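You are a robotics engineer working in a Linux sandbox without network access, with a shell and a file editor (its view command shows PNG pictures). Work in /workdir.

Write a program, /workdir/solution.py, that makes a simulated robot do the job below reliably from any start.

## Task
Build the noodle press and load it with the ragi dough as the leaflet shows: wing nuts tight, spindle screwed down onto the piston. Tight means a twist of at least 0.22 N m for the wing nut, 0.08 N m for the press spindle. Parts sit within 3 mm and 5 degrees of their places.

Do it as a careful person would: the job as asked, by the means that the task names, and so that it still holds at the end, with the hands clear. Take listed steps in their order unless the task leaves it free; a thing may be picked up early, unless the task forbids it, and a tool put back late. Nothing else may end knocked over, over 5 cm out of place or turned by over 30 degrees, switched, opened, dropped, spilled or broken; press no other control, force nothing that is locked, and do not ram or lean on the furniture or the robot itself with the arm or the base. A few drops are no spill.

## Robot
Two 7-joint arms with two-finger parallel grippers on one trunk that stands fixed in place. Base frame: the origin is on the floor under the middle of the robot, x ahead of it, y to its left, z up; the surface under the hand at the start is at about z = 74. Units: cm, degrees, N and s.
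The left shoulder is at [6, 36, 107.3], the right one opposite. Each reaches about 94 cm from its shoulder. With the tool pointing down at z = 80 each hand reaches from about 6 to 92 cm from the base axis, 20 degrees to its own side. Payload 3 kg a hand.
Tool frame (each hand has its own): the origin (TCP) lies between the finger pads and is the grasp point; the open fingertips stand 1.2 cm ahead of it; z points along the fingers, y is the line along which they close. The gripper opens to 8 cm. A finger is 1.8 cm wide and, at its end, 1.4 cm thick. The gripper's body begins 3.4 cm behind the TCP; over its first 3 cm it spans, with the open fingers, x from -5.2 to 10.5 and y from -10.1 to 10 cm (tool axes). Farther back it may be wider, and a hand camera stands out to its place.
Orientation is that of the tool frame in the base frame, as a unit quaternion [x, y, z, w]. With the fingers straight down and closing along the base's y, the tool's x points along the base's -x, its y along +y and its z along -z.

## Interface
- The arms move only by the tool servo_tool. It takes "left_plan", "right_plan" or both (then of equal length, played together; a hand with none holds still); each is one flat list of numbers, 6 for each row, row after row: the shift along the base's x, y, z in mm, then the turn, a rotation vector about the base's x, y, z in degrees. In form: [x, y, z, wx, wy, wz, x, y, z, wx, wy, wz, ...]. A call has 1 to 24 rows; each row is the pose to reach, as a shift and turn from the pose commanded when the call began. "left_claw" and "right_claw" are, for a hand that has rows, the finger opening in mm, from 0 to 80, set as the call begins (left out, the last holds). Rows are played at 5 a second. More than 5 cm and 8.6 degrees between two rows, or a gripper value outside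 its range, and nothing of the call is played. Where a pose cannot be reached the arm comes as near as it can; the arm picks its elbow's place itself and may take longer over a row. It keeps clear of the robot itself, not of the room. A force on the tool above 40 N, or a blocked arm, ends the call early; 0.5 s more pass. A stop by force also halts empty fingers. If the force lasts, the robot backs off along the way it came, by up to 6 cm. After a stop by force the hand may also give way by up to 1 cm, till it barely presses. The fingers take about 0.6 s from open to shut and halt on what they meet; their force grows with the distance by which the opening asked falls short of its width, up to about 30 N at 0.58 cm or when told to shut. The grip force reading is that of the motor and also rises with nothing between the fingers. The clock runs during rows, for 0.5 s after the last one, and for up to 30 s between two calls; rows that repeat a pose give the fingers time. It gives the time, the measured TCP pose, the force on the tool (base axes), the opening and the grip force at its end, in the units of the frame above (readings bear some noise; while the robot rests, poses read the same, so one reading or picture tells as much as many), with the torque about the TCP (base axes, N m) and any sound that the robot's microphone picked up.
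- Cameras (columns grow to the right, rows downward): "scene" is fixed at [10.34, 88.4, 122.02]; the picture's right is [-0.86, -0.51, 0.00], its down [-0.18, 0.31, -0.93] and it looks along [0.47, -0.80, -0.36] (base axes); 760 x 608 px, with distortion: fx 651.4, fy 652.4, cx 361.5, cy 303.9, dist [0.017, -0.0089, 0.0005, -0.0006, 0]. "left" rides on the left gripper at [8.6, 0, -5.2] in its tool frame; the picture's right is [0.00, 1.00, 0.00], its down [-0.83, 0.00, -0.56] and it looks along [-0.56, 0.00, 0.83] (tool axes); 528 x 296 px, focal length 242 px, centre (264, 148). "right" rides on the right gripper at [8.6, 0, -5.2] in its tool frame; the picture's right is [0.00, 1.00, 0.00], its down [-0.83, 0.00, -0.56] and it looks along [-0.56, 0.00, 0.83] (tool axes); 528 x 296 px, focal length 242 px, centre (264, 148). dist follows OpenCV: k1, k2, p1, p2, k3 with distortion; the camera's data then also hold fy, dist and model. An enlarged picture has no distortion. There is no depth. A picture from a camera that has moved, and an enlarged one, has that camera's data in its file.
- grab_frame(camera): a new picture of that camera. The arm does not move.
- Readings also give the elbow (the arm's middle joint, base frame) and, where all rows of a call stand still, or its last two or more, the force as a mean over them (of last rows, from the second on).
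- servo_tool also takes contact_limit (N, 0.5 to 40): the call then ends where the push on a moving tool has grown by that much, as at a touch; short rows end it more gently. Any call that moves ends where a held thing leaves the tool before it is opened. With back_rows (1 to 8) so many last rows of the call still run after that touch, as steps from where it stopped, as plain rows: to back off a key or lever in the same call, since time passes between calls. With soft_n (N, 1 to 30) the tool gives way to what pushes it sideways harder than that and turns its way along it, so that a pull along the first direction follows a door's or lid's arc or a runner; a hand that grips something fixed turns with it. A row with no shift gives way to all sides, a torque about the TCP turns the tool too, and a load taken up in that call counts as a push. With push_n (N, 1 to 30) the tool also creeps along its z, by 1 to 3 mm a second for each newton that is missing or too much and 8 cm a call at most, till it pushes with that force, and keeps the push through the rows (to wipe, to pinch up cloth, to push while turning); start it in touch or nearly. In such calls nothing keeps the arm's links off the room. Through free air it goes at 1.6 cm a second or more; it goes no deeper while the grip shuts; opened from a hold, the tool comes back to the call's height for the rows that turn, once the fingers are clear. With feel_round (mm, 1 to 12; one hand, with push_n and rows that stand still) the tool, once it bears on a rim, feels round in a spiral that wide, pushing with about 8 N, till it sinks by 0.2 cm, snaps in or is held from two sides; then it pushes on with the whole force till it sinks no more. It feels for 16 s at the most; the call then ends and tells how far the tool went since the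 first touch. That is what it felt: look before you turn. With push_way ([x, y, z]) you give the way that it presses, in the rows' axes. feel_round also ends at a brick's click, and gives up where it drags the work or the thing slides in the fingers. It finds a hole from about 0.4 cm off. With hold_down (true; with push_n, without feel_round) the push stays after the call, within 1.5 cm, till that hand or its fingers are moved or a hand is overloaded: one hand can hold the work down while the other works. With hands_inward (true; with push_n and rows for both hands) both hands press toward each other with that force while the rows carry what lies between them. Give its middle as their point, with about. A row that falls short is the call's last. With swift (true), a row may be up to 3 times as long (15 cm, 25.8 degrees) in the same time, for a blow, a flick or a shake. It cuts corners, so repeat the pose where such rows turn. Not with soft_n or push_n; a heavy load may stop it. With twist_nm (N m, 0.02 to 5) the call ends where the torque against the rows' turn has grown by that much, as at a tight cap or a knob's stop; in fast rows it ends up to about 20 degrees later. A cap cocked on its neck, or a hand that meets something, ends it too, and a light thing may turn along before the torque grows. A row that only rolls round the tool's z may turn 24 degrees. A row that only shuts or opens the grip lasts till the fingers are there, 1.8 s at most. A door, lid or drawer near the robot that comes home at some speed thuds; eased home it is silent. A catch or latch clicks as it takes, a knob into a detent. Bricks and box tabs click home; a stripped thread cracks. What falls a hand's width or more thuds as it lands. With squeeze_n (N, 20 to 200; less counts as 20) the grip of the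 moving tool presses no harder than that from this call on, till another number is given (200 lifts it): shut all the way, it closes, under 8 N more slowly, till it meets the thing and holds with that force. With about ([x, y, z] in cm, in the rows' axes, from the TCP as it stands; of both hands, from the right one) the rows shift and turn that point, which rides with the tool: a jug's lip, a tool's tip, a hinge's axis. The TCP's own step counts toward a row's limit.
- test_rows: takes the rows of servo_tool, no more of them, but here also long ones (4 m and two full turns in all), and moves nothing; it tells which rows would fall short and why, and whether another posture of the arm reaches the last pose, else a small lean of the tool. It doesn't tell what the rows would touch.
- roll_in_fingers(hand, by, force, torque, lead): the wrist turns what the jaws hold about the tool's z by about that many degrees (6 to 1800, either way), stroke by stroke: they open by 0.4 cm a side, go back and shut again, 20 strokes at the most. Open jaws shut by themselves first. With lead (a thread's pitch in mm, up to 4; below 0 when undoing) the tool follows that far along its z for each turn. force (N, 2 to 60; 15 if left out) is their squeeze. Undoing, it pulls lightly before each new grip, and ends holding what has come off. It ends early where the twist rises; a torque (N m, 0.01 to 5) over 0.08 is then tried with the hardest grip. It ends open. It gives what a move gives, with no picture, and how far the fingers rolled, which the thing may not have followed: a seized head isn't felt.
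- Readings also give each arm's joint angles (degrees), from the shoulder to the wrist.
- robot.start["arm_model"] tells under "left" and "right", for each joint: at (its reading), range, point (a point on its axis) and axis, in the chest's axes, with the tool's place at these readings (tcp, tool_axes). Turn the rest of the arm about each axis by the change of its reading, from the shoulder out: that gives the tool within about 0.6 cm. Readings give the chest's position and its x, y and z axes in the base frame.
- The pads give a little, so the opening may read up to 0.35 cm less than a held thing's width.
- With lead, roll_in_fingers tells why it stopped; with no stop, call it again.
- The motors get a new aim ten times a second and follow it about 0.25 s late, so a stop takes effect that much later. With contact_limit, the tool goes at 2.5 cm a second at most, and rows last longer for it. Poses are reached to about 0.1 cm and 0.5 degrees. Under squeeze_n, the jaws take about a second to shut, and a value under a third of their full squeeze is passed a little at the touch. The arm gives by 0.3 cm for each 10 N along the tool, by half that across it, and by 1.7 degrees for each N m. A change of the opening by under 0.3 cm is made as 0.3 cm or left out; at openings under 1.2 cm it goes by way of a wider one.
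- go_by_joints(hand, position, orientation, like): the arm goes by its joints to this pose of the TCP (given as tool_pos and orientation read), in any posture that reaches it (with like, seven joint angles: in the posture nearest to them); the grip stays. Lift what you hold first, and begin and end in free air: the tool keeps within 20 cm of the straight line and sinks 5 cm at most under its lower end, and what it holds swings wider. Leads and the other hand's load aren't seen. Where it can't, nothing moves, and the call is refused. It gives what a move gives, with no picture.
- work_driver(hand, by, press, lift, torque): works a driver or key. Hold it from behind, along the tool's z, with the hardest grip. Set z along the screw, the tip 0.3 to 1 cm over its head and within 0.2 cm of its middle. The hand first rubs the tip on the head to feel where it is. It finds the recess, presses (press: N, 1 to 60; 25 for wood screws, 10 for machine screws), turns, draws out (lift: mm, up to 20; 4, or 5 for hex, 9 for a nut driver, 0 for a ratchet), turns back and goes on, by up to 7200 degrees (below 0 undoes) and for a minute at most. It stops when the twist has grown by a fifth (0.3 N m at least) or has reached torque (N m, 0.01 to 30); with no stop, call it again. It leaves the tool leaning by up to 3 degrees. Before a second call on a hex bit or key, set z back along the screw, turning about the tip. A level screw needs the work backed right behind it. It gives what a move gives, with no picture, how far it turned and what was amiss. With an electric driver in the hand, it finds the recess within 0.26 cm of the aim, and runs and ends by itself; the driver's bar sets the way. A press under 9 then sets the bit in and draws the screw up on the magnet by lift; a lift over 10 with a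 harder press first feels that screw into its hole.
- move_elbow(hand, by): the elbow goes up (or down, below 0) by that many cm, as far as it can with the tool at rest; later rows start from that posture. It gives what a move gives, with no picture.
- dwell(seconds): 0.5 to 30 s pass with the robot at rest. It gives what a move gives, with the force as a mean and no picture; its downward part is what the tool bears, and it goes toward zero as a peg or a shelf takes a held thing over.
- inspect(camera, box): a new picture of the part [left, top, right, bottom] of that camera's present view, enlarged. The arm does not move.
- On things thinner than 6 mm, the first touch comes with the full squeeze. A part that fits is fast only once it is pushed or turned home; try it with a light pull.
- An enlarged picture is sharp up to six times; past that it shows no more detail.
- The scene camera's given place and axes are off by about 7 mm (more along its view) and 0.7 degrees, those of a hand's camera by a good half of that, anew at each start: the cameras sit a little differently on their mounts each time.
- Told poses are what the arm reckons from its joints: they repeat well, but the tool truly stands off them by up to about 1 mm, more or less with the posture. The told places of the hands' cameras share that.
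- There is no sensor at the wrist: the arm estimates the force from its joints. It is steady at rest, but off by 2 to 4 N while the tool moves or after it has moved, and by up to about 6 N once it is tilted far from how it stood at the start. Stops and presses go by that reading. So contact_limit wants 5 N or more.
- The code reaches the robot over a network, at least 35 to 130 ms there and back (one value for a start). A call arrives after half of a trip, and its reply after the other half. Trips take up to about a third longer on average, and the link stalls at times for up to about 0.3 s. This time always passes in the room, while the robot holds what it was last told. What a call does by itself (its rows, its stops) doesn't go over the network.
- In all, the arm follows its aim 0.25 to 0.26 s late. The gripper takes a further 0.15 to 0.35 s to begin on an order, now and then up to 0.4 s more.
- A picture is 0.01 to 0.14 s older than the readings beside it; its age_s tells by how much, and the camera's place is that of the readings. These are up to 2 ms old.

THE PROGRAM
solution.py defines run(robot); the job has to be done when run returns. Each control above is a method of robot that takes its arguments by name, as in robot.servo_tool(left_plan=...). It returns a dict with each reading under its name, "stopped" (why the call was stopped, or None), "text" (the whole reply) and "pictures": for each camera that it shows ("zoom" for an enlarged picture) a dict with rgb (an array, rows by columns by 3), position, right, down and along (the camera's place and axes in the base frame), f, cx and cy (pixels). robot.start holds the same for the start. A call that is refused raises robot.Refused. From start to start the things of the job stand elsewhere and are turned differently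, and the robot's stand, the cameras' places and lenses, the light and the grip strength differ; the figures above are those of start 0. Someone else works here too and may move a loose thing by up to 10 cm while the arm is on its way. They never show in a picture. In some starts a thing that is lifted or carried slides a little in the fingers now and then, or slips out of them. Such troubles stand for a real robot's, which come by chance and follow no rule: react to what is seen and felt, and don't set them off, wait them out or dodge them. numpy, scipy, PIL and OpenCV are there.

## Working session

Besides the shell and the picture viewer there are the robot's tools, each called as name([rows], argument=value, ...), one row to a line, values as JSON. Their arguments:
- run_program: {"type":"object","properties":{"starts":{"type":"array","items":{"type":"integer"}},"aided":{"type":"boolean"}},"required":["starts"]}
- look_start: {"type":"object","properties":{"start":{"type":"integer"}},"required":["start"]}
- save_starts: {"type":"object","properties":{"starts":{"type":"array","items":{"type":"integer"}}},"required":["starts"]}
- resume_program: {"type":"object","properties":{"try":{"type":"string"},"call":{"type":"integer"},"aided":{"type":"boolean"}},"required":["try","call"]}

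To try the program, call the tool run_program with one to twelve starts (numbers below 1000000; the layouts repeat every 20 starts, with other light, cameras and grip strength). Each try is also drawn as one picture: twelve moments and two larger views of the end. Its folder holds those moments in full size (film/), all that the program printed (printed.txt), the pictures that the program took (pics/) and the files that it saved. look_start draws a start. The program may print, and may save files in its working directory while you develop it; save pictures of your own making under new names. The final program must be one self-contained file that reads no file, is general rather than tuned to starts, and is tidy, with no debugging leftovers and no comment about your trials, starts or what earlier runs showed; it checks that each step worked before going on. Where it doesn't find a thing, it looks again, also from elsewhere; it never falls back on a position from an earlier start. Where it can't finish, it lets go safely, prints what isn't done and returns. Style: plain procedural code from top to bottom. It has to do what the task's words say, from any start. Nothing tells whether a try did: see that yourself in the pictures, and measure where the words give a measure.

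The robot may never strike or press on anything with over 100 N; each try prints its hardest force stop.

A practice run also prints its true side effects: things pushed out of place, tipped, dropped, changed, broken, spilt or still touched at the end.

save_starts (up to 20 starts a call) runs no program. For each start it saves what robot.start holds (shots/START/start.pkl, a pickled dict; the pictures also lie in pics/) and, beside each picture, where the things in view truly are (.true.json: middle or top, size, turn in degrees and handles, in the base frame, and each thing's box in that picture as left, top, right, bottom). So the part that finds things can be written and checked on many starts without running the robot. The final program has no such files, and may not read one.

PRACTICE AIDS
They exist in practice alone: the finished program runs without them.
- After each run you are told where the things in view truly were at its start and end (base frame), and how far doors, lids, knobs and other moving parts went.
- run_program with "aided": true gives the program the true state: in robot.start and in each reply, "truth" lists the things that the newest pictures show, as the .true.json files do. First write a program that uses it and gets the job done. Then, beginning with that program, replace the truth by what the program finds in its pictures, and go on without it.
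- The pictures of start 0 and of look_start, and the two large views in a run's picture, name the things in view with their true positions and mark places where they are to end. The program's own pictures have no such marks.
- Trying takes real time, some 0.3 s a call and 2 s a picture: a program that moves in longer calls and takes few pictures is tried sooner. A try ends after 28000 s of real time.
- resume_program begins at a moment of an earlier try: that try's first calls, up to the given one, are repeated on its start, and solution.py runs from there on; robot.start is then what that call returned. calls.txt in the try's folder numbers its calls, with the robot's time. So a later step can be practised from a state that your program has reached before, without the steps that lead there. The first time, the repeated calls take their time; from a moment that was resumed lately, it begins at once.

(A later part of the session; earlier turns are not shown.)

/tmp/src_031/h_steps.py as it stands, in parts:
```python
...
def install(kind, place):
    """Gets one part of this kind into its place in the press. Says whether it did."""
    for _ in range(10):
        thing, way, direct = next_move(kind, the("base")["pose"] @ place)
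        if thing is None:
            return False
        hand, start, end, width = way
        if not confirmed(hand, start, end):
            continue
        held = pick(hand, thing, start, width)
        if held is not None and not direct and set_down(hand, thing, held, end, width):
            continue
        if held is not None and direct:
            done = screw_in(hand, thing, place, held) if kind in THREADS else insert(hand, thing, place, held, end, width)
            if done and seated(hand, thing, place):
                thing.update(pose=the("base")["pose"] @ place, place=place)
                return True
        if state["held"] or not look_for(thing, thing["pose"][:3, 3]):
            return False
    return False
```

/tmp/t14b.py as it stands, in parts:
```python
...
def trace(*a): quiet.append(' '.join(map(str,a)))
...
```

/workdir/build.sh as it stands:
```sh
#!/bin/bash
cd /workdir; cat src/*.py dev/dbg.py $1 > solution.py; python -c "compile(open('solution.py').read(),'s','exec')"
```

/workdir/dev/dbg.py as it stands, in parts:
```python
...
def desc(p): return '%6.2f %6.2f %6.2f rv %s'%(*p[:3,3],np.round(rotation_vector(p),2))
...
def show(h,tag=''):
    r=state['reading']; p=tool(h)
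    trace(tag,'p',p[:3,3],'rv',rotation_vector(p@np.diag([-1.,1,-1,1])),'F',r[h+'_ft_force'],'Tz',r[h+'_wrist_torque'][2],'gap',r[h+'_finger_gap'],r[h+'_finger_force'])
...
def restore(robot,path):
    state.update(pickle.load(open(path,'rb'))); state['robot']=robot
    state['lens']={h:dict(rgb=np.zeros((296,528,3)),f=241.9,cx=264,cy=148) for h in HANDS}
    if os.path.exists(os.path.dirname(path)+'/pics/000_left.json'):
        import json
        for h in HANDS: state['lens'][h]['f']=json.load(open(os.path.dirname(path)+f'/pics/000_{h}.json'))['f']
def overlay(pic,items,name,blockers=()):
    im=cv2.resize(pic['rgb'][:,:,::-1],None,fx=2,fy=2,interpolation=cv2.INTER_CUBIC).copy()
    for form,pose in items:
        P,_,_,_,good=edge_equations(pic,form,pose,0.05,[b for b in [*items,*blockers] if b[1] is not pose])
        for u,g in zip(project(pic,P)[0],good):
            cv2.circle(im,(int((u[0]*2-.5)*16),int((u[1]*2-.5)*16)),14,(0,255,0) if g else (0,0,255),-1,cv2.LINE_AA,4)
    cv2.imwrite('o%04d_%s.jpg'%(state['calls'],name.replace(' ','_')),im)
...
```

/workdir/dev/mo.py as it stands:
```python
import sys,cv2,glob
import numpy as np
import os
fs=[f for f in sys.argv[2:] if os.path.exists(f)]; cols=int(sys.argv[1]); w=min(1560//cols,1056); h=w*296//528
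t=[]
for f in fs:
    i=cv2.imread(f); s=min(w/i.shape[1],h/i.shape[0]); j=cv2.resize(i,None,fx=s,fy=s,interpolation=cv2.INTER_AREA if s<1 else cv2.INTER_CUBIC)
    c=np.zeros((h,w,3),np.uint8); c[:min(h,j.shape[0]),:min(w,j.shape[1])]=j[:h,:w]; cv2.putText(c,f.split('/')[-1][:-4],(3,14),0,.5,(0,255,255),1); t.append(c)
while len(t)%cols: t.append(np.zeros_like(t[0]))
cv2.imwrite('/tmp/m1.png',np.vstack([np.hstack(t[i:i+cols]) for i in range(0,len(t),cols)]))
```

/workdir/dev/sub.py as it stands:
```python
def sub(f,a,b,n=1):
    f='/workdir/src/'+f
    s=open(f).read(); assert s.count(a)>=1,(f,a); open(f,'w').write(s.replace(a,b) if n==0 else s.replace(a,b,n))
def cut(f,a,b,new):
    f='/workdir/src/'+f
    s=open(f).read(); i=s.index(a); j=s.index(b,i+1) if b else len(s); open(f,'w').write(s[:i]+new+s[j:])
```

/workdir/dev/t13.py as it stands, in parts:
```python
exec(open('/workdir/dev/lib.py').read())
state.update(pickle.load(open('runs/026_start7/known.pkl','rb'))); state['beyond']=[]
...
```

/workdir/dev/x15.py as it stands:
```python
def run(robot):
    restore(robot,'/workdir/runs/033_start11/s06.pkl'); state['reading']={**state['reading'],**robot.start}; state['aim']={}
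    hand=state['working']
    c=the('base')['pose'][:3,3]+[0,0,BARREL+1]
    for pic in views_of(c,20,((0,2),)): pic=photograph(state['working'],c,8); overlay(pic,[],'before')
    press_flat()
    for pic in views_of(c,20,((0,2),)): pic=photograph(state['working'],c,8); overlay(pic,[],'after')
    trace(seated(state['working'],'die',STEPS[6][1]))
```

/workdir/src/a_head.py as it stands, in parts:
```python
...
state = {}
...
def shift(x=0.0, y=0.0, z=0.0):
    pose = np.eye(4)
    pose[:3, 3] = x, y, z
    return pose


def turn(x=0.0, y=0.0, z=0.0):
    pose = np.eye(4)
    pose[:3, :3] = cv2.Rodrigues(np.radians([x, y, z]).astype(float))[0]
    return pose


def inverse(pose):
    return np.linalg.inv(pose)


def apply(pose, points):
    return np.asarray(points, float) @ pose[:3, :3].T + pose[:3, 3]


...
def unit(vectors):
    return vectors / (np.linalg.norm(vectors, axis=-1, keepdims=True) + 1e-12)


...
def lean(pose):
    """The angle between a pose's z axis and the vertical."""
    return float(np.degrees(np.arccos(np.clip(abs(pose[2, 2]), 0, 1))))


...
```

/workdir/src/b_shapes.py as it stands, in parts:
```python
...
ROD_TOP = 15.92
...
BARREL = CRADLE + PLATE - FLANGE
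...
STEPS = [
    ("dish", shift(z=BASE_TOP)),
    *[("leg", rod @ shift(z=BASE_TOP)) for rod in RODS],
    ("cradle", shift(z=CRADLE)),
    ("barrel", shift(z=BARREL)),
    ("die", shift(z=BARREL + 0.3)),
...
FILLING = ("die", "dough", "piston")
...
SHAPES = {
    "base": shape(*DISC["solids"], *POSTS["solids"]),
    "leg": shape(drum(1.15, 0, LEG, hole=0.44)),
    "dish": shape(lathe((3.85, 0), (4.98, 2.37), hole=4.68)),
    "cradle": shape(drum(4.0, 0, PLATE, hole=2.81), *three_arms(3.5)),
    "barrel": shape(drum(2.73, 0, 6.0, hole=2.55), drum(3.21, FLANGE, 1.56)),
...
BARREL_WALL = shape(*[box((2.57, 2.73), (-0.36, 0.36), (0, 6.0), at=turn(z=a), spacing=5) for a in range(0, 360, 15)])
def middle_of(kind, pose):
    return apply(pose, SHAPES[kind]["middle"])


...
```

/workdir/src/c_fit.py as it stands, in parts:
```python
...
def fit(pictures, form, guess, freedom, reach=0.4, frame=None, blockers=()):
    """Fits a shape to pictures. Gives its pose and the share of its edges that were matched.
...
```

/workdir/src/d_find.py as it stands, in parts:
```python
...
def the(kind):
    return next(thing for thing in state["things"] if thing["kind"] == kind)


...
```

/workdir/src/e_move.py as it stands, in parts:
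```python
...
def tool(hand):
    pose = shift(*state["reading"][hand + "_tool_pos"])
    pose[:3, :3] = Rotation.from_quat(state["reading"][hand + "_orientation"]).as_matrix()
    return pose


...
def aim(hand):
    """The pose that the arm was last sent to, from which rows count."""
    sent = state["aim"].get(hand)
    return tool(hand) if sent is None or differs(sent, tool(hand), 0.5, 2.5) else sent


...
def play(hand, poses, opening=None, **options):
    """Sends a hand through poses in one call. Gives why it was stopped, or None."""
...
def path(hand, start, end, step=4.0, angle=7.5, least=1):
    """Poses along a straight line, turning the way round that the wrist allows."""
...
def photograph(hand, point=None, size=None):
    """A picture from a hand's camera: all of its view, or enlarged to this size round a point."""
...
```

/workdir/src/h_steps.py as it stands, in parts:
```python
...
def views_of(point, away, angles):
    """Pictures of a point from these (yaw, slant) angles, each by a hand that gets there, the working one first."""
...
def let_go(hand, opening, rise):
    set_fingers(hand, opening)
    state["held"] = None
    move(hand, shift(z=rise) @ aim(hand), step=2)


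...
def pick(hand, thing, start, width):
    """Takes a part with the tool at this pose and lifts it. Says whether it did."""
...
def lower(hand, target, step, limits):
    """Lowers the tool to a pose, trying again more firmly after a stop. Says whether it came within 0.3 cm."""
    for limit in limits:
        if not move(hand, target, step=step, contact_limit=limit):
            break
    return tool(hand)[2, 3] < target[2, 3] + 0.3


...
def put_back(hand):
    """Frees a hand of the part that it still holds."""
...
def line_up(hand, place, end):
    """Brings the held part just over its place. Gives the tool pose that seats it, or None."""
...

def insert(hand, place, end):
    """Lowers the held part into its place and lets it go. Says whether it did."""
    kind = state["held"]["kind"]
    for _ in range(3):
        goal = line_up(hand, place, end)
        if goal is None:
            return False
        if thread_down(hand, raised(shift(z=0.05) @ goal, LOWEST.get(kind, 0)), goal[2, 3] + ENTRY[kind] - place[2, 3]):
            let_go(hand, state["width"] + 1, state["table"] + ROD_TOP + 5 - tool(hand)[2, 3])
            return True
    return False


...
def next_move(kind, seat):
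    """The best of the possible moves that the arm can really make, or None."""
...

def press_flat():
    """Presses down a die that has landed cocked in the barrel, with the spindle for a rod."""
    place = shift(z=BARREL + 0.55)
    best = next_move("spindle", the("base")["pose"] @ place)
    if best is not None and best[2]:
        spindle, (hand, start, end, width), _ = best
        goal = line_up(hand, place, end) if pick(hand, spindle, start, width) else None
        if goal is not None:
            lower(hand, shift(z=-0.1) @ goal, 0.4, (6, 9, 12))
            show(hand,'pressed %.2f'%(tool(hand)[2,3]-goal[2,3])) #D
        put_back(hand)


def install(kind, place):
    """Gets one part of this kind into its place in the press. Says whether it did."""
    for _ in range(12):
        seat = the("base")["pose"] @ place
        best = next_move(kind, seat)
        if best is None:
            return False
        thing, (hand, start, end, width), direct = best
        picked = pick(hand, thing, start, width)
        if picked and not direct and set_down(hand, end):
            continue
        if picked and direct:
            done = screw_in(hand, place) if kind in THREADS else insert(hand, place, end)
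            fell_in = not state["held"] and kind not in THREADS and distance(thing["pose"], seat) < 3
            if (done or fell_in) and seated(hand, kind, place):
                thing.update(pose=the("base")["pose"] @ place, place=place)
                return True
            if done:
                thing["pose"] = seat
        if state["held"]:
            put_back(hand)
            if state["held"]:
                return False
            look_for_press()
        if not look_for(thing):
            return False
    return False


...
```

View /tmp/m1.png

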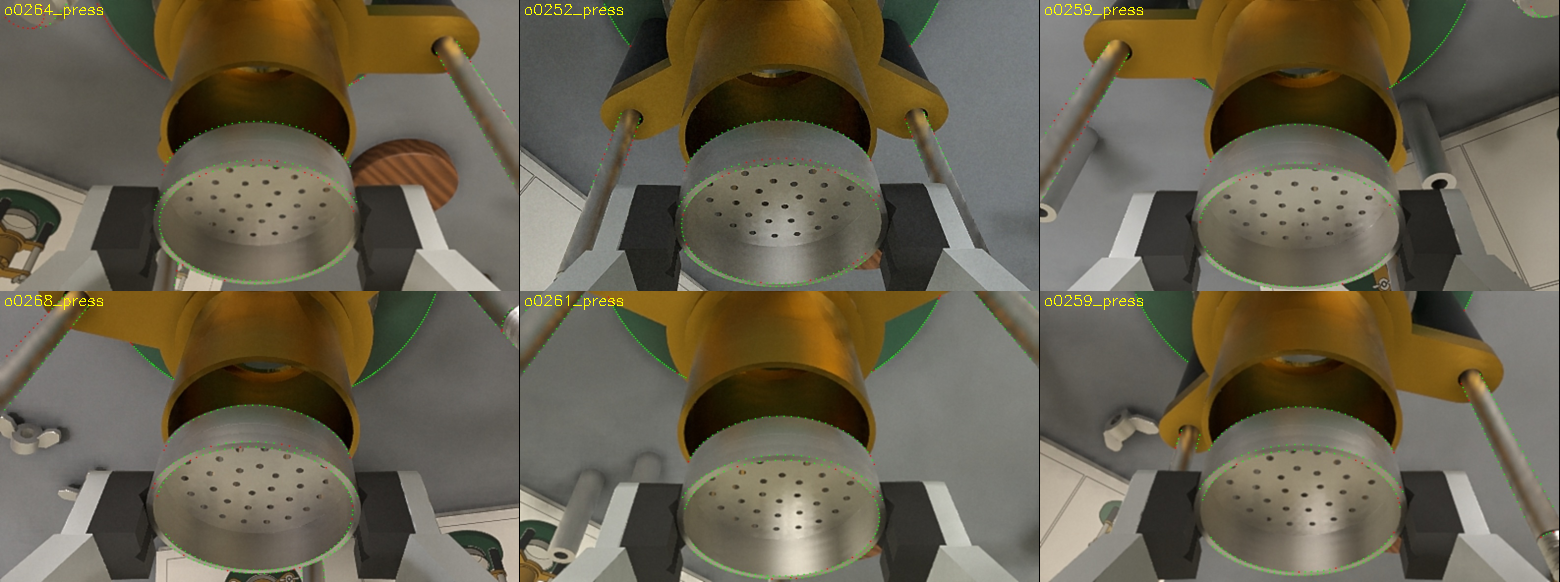

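```bash
cd /workdir && cat > /tmp/e.py <<'E'
import sys; sys.path.insert(0,'/workdir/dev')
from sub import *
sub('h_steps.py','''def insert(hand, place, end):''','''def centre_in_mouth(hand):
    """Shifts the held part into the very middle of the barrel's mouth, so that it falls clear of the wall."""
    kind, barrel, part = state["held"]["kind"], the("barrel")["pose"] @ shift(z=6), tool(hand) @ state["grip"]
    picture = photograph(hand, barrel[:3, 3], 8)
    if kind == "die":
        part, _ = fit([picture], SHAPES[kind], part, [0.3, 0.3, 0.3, 1, 1, 1], 0.25, blockers=[(BARREL_WALL, the("barrel")["pose"])])
    seen, share = fit([picture], SHAPES["barrel"], the("barrel")["pose"], [0.3] * 6, 0.25, barrel,
                      [(SHAPES[kind], part), (SHAPES["cradle"], the("cradle")["pose"])])
    offset = (apply(seen, [0, 0, 6]) - middle_of(kind, part))[:2]
    trace('centre',kind,'part',(part-tool(hand)@state['grip'])[:3,3],'barrel',apply(seen,[0,0,6])-barrel[:3,3],'%.2f'%share,'offset',offset); overlay(picture,[(SHAPES[kind],part),(SHAPES['barrel'],seen)],'centre') #D
    goal = tool(hand)[:2, 3] + offset * (share > 0.6 and np.linalg.norm(offset) < 0.4)
    for _ in range(4):
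        if np.linalg.norm(goal - tool(hand)[:2, 3]) > 0.03:
            play(hand, [shift(*0.8 * (goal - tool(hand)[:2, 3])) @ aim(hand)] * 2)
            trace('   left',goal-tool(hand)[:2,3]) #D


def insert(hand, place, end):''')
sub('h_steps.py','''            let_go(hand, state["width"] + 1, state["table"] + ROD_TOP + 5 - tool(hand)[2, 3])
''','''            if kind in FILLING:
                centre_in_mouth(hand)
            let_go(hand, state["width"] + 1, state["table"] + ROD_TOP + 5 - tool(hand)[2, 3])
''')
cut('h_steps.py','def press_flat():','def install(','''def press_flat():
    """Presses down the raised side of a die that has landed cocked in the barrel, with the spindle for a rod."""
    floor = the("base")["pose"] @ shift(z=BARREL)
    pictures = list(views_of(floor[:3, 3], 24, ((0, 2),)))
    lies = [floor @ turn(z=side) @ shift(0.2, 0, 1.55) @ turn(y=-tilt) @ shift(z=-0.6)
            for side in range(0, 360, 10) for tilt in (25, 35, 45)]
    pose = max((fit(pictures, SHAPES["die"], lie, [0.1, 0.1, 0.15, 4, 4, 4], 0.2) for lie in lies), key=share_of)[0]
    trace('cocked',desc(inverse(floor)@pose),lean(pose)); overlay(pictures[0],[(SHAPES['die'],pose)],'cocked') #D
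    place = inverse(the("base")["pose"]) @ shift(*-1.65 * unit(pose[:2, 2]), 1.5) @ floor
    best = next_move("spindle", the("base")["pose"] @ place)
    if best is not None and best[2]:
        spindle, (hand, start, end, width), _ = best
        goal = line_up(hand, place, end) if pick(hand, spindle, start, width) else None
        if goal is not None:
            lower(hand, goal, 0.3, (6, 9, 12))
            show(hand,'pressed %.2f'%(tool(hand)[2,3]-goal[2,3])) #D
        put_back(hand)


''')
E
python /tmp/e.py && ./build.sh dev/x15.py
```

```text
(no output)
```

resume_program(try="033_start11", call=277, aided=true)

```text
start 11: the program ran to its end; ended at 448 s after 50 calls; force stops 0; side effects: none; picture: runs/036_start11/film.png
truly, at the start (base frame, cm): press base middle [63.0, 25.0, 82.0], turned -90.0 degrees; steel noodle dish middle [44.9, 20.7, 75.2], turned 39.0 degrees; barrel cradle middle [72.2, 43.9, 75.8], turned -99.0 degrees; head plate middle [74.3, 61.3, 75.0], turned 4.0 degrees; press barrel middle [62.9, -18.5, 77.0], turned -113.0 degrees; noodle die middle [60.0, -6.4, 74.6], turned 125.0 degrees; ragi dough middle [49.1, 4.3, 75.9], turned -96.0 degrees; brass piston middle [52.1, -4.8, 75.6], turned -78.0 degrees; black press leg middle [76.2, 21.2, 76.7], turned 104.0 degrees; steel press sleeve middle [47.2, -11.3, 77.1], turned -72.0 degrees; black press leg middle [64.8, 11.5, 76.7], turned -20.0 degrees; steel press sleeve middle [84.0, 1.1, 77.1], turned 145.0 degrees; black press leg middle [78.0, 14.8, 76.7], turned -84.0 degrees; steel press sleeve middle [73.5, -5.0, 77.1], turned -53.0 degrees; wing nut middle [81.3, 26.6, 74.9], turned -137.0 degrees; wing nut middle [70.2, 6.3, 74.9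], turned -129.0 degrees
truly, at the end (base frame, cm): press base middle [63.0, 25.0, 82.0], turned -90.0 degrees; steel noodle dish middle [62.9, 25.0, 77.0], turned -19.0 degrees; barrel cradle middle [64.6, 25.0, 81.7], turned -90.0 degrees; head plate middle [74.3, 61.3, 75.0], turned 4.0 degrees; press barrel middle [62.8, 25.0, 83.9], turned -24.0 degrees; noodle die middle [62.6, 25.0, 82.4], turned 152.0 degrees; ragi dough middle [49.1, 4.3, 75.9], turned -96.0 degrees; brass piston middle [52.1, -4.8, 75.6], turned -78.0 degrees; black press leg middle [59.6, 19.1, 78.5], turned 93.0 degrees; steel press sleeve middle [47.2, -11.3, 77.1], turned -72.0 degrees; black press leg middle [69.8, 25.0, 78.5], turned -14.0 degrees; steel press sleeve middle [84.0, 1.1, 77.1], turned 145.0 degrees; black press leg middle [59.6, 30.9, 78.5], turned -54.0 degrees; steel press sleeve middle [73.5, -5.0, 77.1], turned -53.0 degrees; wing nut middle [81.3, 26.6, 74.9], turned -137.0 degrees; wing nut middle [70.2, 6.3, 74.9], turned -129.0 degrees
```

```bash
cd /workdir && cut -c1-200 runs/036_start11/trace.txt | tail -42; python dev/mo.py 2 runs/036_start11/o*_cocked.jpg runs/036_start11/o*_after.jpg
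```

```text
[284 391] cocked  -0.61   0.02   1.07 rv [ 68.58  -3.99 165.36] 45.117039133099
[291 400] sight spindle   0.09  -0.01   0.14 rv [0.01 0.01 0.36] 0.90
[293 403] sight spindle   0.09   0.01   0.17 rv [ 0.01 -0.    0.48] 0.89
[295 407] gripped p [48.67 54.16 82.65] rv [  0.     0.48 -53.23] F [-1.0, 0.2, 0.1] Tz 0.14 gap 1.9 24.1
[296 407] held spindle   0.00  -0.10  -0.10 rv [ 1.09 -0.82  0.63] 0.66 gap 1.9 no truth
[298 408] held spindle   0.00  -0.03  -0.03 rv [-2.02 -0.1   0.13] 0.85 gap 1.9 no truth
[302 415] held spindle   0.01   0.06   0.04 rv [-0.    0.5  -0.24] 0.90 gap 1.9 no truth
[304 415] press   0.01   0.01  -0.02 rv [-0.01  0.02 -0.04] 0.88
[305 416] err [-0.05 -0.05  0.38] [-0.01  0.29  0.17]
[307 422] STOP stopped in row 3 (left hand): the force on the tool changed by as much as was asked; the commanded p
[308 424] STOP stopped in row 3 (left hand): the force on the tool changed by as much as was asked; the commanded p
[309 425] STOP stopped in row 4 (left hand): the force on the tool changed by as much as was asked; the commanded p
[309 425] pressed 1.97 p [61.3  25.1  92.22] rv [-1.03  0.92  0.34] F [1.1, 0.2, -1.5] Tz 0.1 gap 1.9 23.9
[314 432] held spindle   0.00   0.04  -0.04 rv [ 0.82 -1.81  0.07] 0.73 gap 1.9 no truth
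[315 432] block  48.59  54.23  74.04 rv [ 0. -0.  0.] 0.9698275862068966
[318 438] down 0.20 p [48.56 54.19 82.85] rv [-1.04  2.65 20.39] F [0.8, 1.8, -1.2] Tz 0.2 gap 1.9 23.5
[327 448] seated die   0.03   0.00  -0.12 rv [0.1  0.06 0.06] 0.61
[327 448] True
```

View /tmp/m1.png

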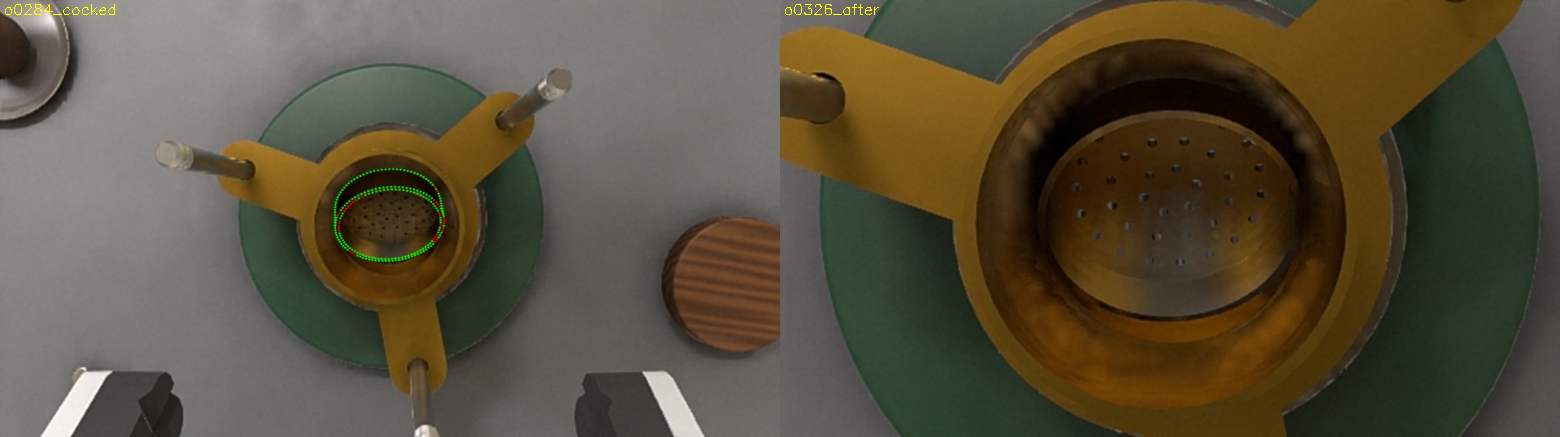

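```bash
cd /workdir && cat > /tmp/e.py <<'E'
import sys; sys.path.insert(0,'/workdir/dev')
from sub import *
s=open('/workdir/src/h_steps.py').read(); open('/workdir/dev/press_flat.txt','w').write(s[s.index('def press_flat'):s.index('def install(')])
cut('h_steps.py','def press_flat():','def install(','')
E
python /tmp/e.py; cat > dev/x16.py <<'E'
_centre=centre_in_mouth
def centre_in_mouth(hand):
    _centre(hand)
    kind=state['held']['kind']
    if kind=='die':
        _centre(hand)
        off=tool(hand)[:3,:3]@np.array(OFFSET)
        goal=tool(hand)[:2,3]+off[:2]
        for _ in range(4):
            if np.linalg.norm(goal - tool(hand)[:2, 3]) > 0.03: play(hand, [shift(*0.8 * (goal - tool(hand)[:2, 3])) @ aim(hand)] * 2)
        trace('offset left',goal-tool(hand)[:2,3]); state['fr']=tool(hand)
def run(robot):
    restore(robot,PKL); state['reading']={**state['reading'],**robot.start}; state['aim']={}
    install(*STEPS[6])
    c=the('base')['pose'][:3,3]+[0,0,BARREL+1]
    for pic in views_of(c,20,((0,0),)):
        pic=photograph(state['working'],c,8)
        b,s1=fit([pic],SHAPES['barrel'],the('barrel')['pose'],[.3,.3,.3,.1,.1,.1],0.25)
        d,s2=fit([pic],SHAPES['die'],b@shift(z=.3),[.3,.3,.1,1,1,1],0.25,blockers=[(BARREL_WALL,b)])
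        overlay(pic,[(SHAPES['die'],d)],'after'); trace('LANDED',(d-b)[:3,3]@state['fr'][:3,:3],s1,s2)
E
(cat dev/x16.py; echo "PKL='/workdir/runs/033_start11/s05.pkl'; OFFSET=[0,0,0]") > dev/x17.py; ./build.sh dev/x17.py; grep "saved s05" runs/033_start*/trace.txt
```

```text
runs/033_start0/trace.txt:[244 375] saved s05 at call 244
runs/033_start10/trace.txt:[240 353] saved s05 at call 240
runs/033_start11/trace.txt:[250 356] saved s05 at call 250
runs/033_start12/trace.txt:[244 370] saved s05 at call 244
runs/033_start13/trace.txt:[242 374] saved s05 at call 242
runs/033_start14/trace.txt:[242 354] saved s05 at call 242
runs/033_start15/trace.txt:[260 362] saved s05 at call 260
runs/033_start6/trace.txt:[235 355] saved s05 at call 235
```

resume_program(try="033_start11", call=250, aided=true)

```text
start 11: the program ran to its end; ended at 398 s after 40 calls; force stops 0; side effects: none; picture: runs/037_start11/film.png
truly, at the start (base frame, cm): press base middle [63.0, 25.0, 82.0], turned -90.0 degrees; steel noodle dish middle [44.9, 20.7, 75.2], turned 39.0 degrees; barrel cradle middle [72.2, 43.9, 75.8], turned -99.0 degrees; head plate middle [74.3, 61.3, 75.0], turned 4.0 degrees; press barrel middle [62.9, -18.5, 77.0], turned -113.0 degrees; noodle die middle [60.0, -6.4, 74.6], turned 125.0 degrees; ragi dough middle [49.1, 4.3, 75.9], turned -96.0 degrees; brass piston middle [52.1, -4.8, 75.6], turned -78.0 degrees; black press leg middle [76.2, 21.2, 76.7], turned 104.0 degrees; steel press sleeve middle [47.2, -11.3, 77.1], turned -72.0 degrees; black press leg middle [64.8, 11.5, 76.7], turned -20.0 degrees; steel press sleeve middle [84.0, 1.1, 77.1], turned 145.0 degrees; black press leg middle [78.0, 14.8, 76.7], turned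 -84.0 degrees; steel press sleeve middle [73.5, -5.0, 77.1], turned -53.0 degrees; wing nut middle [81.3, 26.6, 74.9], turned -137.0 degrees; wing nut middle [70.2, 6.3, 74.9], turned -129.0 degrees
truly, at the end (base frame, cm): press base middle [63.0, 25.0, 82.0], turned -90.0 degrees; steel noodle dish middle [62.9, 25.0, 77.0], turned -19.0 degrees; barrel cradle middle [64.6, 25.0, 81.7], turned -90.0 degrees; head plate middle [74.3, 61.3, 75.0], turned 4.0 degrees; press barrel middle [63.0, 25.0, 83.9], turned -24.0 degrees; noodle die middle [62.9, 25.0, 81.8], turned 156.0 degrees; ragi dough middle [49.1, 4.3, 75.9], turned -96.0 degrees; brass piston middle [52.1, -4.8, 75.6], turned -78.0 degrees; black press leg middle [59.6, 19.1, 78.5], turned 93.0 degrees; steel press sleeve middle [47.2, -11.3, 77.1], turned -72.0 degrees; black press leg middle [69.8, 25.0, 78.5], turned -14.0 degrees; steel press sleeve middle [84.0, 1.1, 77.1], turned 145.0 degrees; black press leg middle [59.6, 30.9, 78.5], turned -54.0 degrees; steel press sleeve middle [73.5, -5.0, 77.1], turned -53.0 degrees; wing nut middle [81.3, 26.6, 74.9], turned -137.0 degrees; wing nut middle [70.2, 6.3, 74.9], turned -129.0 degrees
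```

```bash
cd /workdir && cut -c1-200 runs/037_start11/trace.txt | tail -22; python dev/mo.py 3 runs/037_start11/o*_centre.jpg runs/037_start11/o*_after.jpg
```

```text
[257 363] sight die  -0.28   0.24   0.11 rv [-0.03 -0.02  0.74] 0.96
[259 366] sight die  -0.07   0.06   0.14 rv [-0.04 -0.02  1.04] 0.99
[261 370] gripped p [60.06 -6.47 75.46] rv [  0.     0.12 -43.43] F [0.0, -0.7, -0.4] Tz 0.09 gap 4.59 23.9
[262 370] held die   0.01  -0.00  -0.09 rv [-0.66 -0.57  0.06] 0.93 gap 4.59 TRUE err [ 0.2   0.01 -0.03] in tool [ 0.16 -0.06  0.86] tilt 0/0.9
[264 371] held die   0.02   0.02  -0.04 rv [ 0.74 -0.21  0.27] 0.90 gap 4.59 TRUE err [ 0.15 -0.01 -0.01] in tool [ 0.13 -0.07  0.84] tilt 0/0.8
[268 378] held die   0.02   0.01   0.03 rv [ 0.   -0.21  0.16] 0.94 gap 4.59 TRUE err [0.16 0.05 0.01] in tool [ 0.15 -0.    0.89] tilt 1/0.5
[270 378] press  -0.01   0.00   0.01 rv [-0.02  0.01 -0.06] 0.86
[271 380] err [-0.02  0.02  0.38] [ 0.03 -0.26  0.3 ]
[273 382] down 0.01 p [62.97 25.06 88.25] rv [  0.23   0.8  -14.59] F [1.4, 0.0, -0.1] Tz 0.18 gap 4.59 24.2
[274 382] centre die part [-0.13  0.02  0.07] barrel [-0.02  0.    0.03] 0.91 offset [ 0.04 -0.06]
[275 383]    left [ 0.05 -0.07]
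[276 384]    left [0.01 0.06]
[277 385]    left [0.01 0.05]
[278 386]    left [-0.06 -0.08]
[279 386] centre die part [-0.13  0.01  0.08] barrel [ 0.   -0.01  0.03] 0.89 offset [-0.04 -0.09]
[280 387]    left [0.03 0.06]
[281 389]    left [0.08 0.01]
[282 390]    left [0.03 0.02]
[283 391]    left [0.04 0.03]
[283 391] offset left [0. 0.]
[286 394] seated die  -0.03  -0.02  -0.06 rv [ 0.02 -0.15 -0.14] 0.93
[290 398] LANDED [ 0.05 -0.02 -0.36] 0.7238095238095238 0.9230769230769231
```

View /tmp/m1.png

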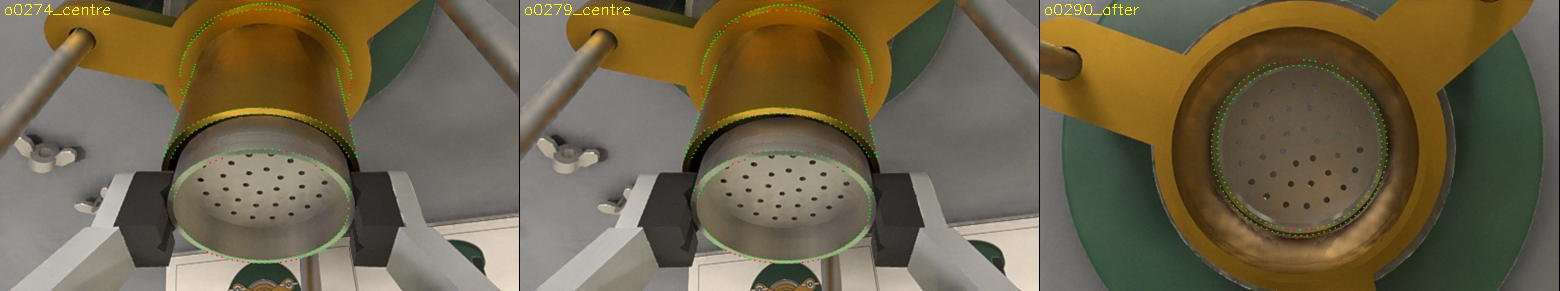

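```bash
cd /workdir && cat > /tmp/e.py <<'E'
import sys; sys.path.insert(0,'/workdir/dev')
from sub import *
sub('h_steps.py','''    for _ in range(4):
        if np.linalg.norm(goal - tool(hand)[:2, 3]) > 0.03:
            play(hand, [shift(*0.8 * (goal - tool(hand)[:2, 3])) @ aim(hand)] * 2)''','''    for _ in range(10):
        if np.linalg.norm(goal - tool(hand)[:2, 3]) > 0.04:
            play(hand, [shift(*0.6 * (goal - tool(hand)[:2, 3])) @ aim(hand)] * 2)''')
E
python /tmp/e.py; sed -i 's/range(4)/range(10)/; s/0.8 \* (goal/0.6 * (goal/; s/^        _centre(hand)$//' dev/x16.py; (cat dev/x16.py; echo "PKL='/workdir/runs/033_start11/s05.pkl'; OFFSET=[0.15,0,0]") > dev/x17.py; ./build.sh dev/x17.py
```

```text
(no output)
```

resume_program(try="033_start11", call=250, aided=true)

```text
start 11: the program ran to its end; ended at 409 s after 51 calls; force stops 0; side effects: none; picture: runs/038_start11/film.png
truly, at the start (base frame, cm): press base middle [63.0, 25.0, 82.0], turned -90.0 degrees; steel noodle dish middle [44.9, 20.7, 75.2], turned 39.0 degrees; barrel cradle middle [72.2, 43.9, 75.8], turned -99.0 degrees; head plate middle [74.3, 61.3, 75.0], turned 4.0 degrees; press barrel middle [62.9, -18.5, 77.0], turned -113.0 degrees; noodle die middle [60.0, -6.4, 74.6], turned 125.0 degrees; ragi dough middle [49.1, 4.3, 75.9], turned -96.0 degrees; brass piston middle [52.1, -4.8, 75.6], turned -78.0 degrees; black press leg middle [76.2, 21.2, 76.7], turned 104.0 degrees; steel press sleeve middle [47.2, -11.3, 77.1], turned -72.0 degrees; black press leg middle [64.8, 11.5, 76.7], turned -20.0 degrees; steel press sleeve middle [84.0, 1.1, 77.1], turned 145.0 degrees; black press leg middle [78.0, 14.8, 76.7], turned -84.0 degrees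; steel press sleeve middle [73.5, -5.0, 77.1], turned -53.0 degrees; wing nut middle [81.3, 26.6, 74.9], turned -137.0 degrees; wing nut middle [70.2, 6.3, 74.9], turned -129.0 degrees
truly, at the end (base frame, cm): press base middle [63.0, 25.0, 82.0], turned -90.0 degrees; steel noodle dish middle [62.9, 25.0, 77.0], turned -19.0 degrees; barrel cradle middle [64.6, 25.0, 81.7], turned -90.0 degrees; head plate middle [74.3, 61.3, 75.0], turned 4.0 degrees; press barrel middle [63.0, 25.0, 83.9], turned -24.0 degrees; noodle die middle [62.9, 25.0, 82.5], turned 155.0 degrees; ragi dough middle [49.1, 4.3, 75.9], turned -96.0 degrees; brass piston middle [52.1, -4.8, 75.6], turned -78.0 degrees; black press leg middle [59.6, 19.1, 78.5], turned 93.0 degrees; steel press sleeve middle [47.2, -11.3, 77.1], turned -72.0 degrees; black press leg middle [69.8, 25.0, 78.5], turned -14.0 degrees; steel press sleeve middle [84.0, 1.1, 77.1], turned 145.0 degrees; black press leg middle [59.6, 30.9, 78.5], turned -54.0 degrees; steel press sleeve middle [73.5, -5.0, 77.1], turned -53.0 degrees; wing nut middle [81.3, 26.6, 74.9], turned -137.0 degrees; wing nut middle [70.2, 6.3, 74.9], turned -129.0 degrees
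```

```bash
cd /workdir && cut -c1-200 runs/038_start11/trace.txt | tail -12;  (cat dev/x16.py; echo "PKL='/workdir/runs/033_start11/s05.pkl'; OFFSET=[0,0.15,0]") > dev/x17.py; ./build.sh dev/x17.py
```

```text
[276 385]    left [ 0.03 -0.05]
[277 386]    left [ 0.04 -0.03]
[278 387]    left [ 0.04 -0.03]
[279 388]    left [-0.01  0.09]
[280 388]    left [-0.06 -0.05]
[281 390]    left [ 0.05 -0.01]
[282 390]    left [ 0.05 -0.02]
[283 391]    left [-0.04  0.02]
[284 392]    left [-0.04  0.02]
[294 402] offset left [-0.   -0.07]
[297 405] seated die  -0.07   0.11  -0.01 rv [0.09 0.04 0.06] 0.64
[301 409] LANDED [-0.   -0.02 -0.3 ] 0.6238095238095238 0.7582417582417582
```

```bash
cd /workdir && ls && wc -l src/*.py && cat build.sh && cat dev/sum.sh && ls runs | tail -30
```

```text
build.sh
dev
lay.py
pics
runs
shots
solution.py
src
start0
truth.py
   83 src/a_head.py
  203 src/b_shapes.py
  217 src/c_fit.py
  221 src/d_find.py
  298 src/e_move.py
   92 src/f_survey.py
  167 src/g_grip.py
  538 src/h_steps.py
 1819 total
#!/bin/bash
cd /workdir; cat src/*.py dev/dbg.py $1 > solution.py; python -c "compile(open('solution.py').read(),'s','exec')"
#!/bin/bash
# usage: sum.sh RUN
for d in /workdir/runs/$1_start*; do echo "-- $(basename $d): $(grep -c . $d/trace.txt) lines; $(grep '=====' $d/trace.txt | tail -1)"
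grep -h "MOVED\|LOOKED\|left the tool\|\] short\|stuck\|heard\|DROP\|look_for_press\|row's line" $d/trace.txt | sed 's/; the commanded.*//; s/stopped in //' | cut -c1-${2:-170} | head -${3:-12}; done
026_start4
026_start7
027_start4
028_start4
028_start7
029_start4
030_start4
031_start0
031_start1
031_start2
031_start3
032_start0
032_start3
032_start5
032_start6
032_start8
032_start9
033_start0
033_start10
033_start11
033_start12
033_start13
033_start14
033_start15
033_start6
034_start0
035_start11
036_start11
037_start11
038_start11
```

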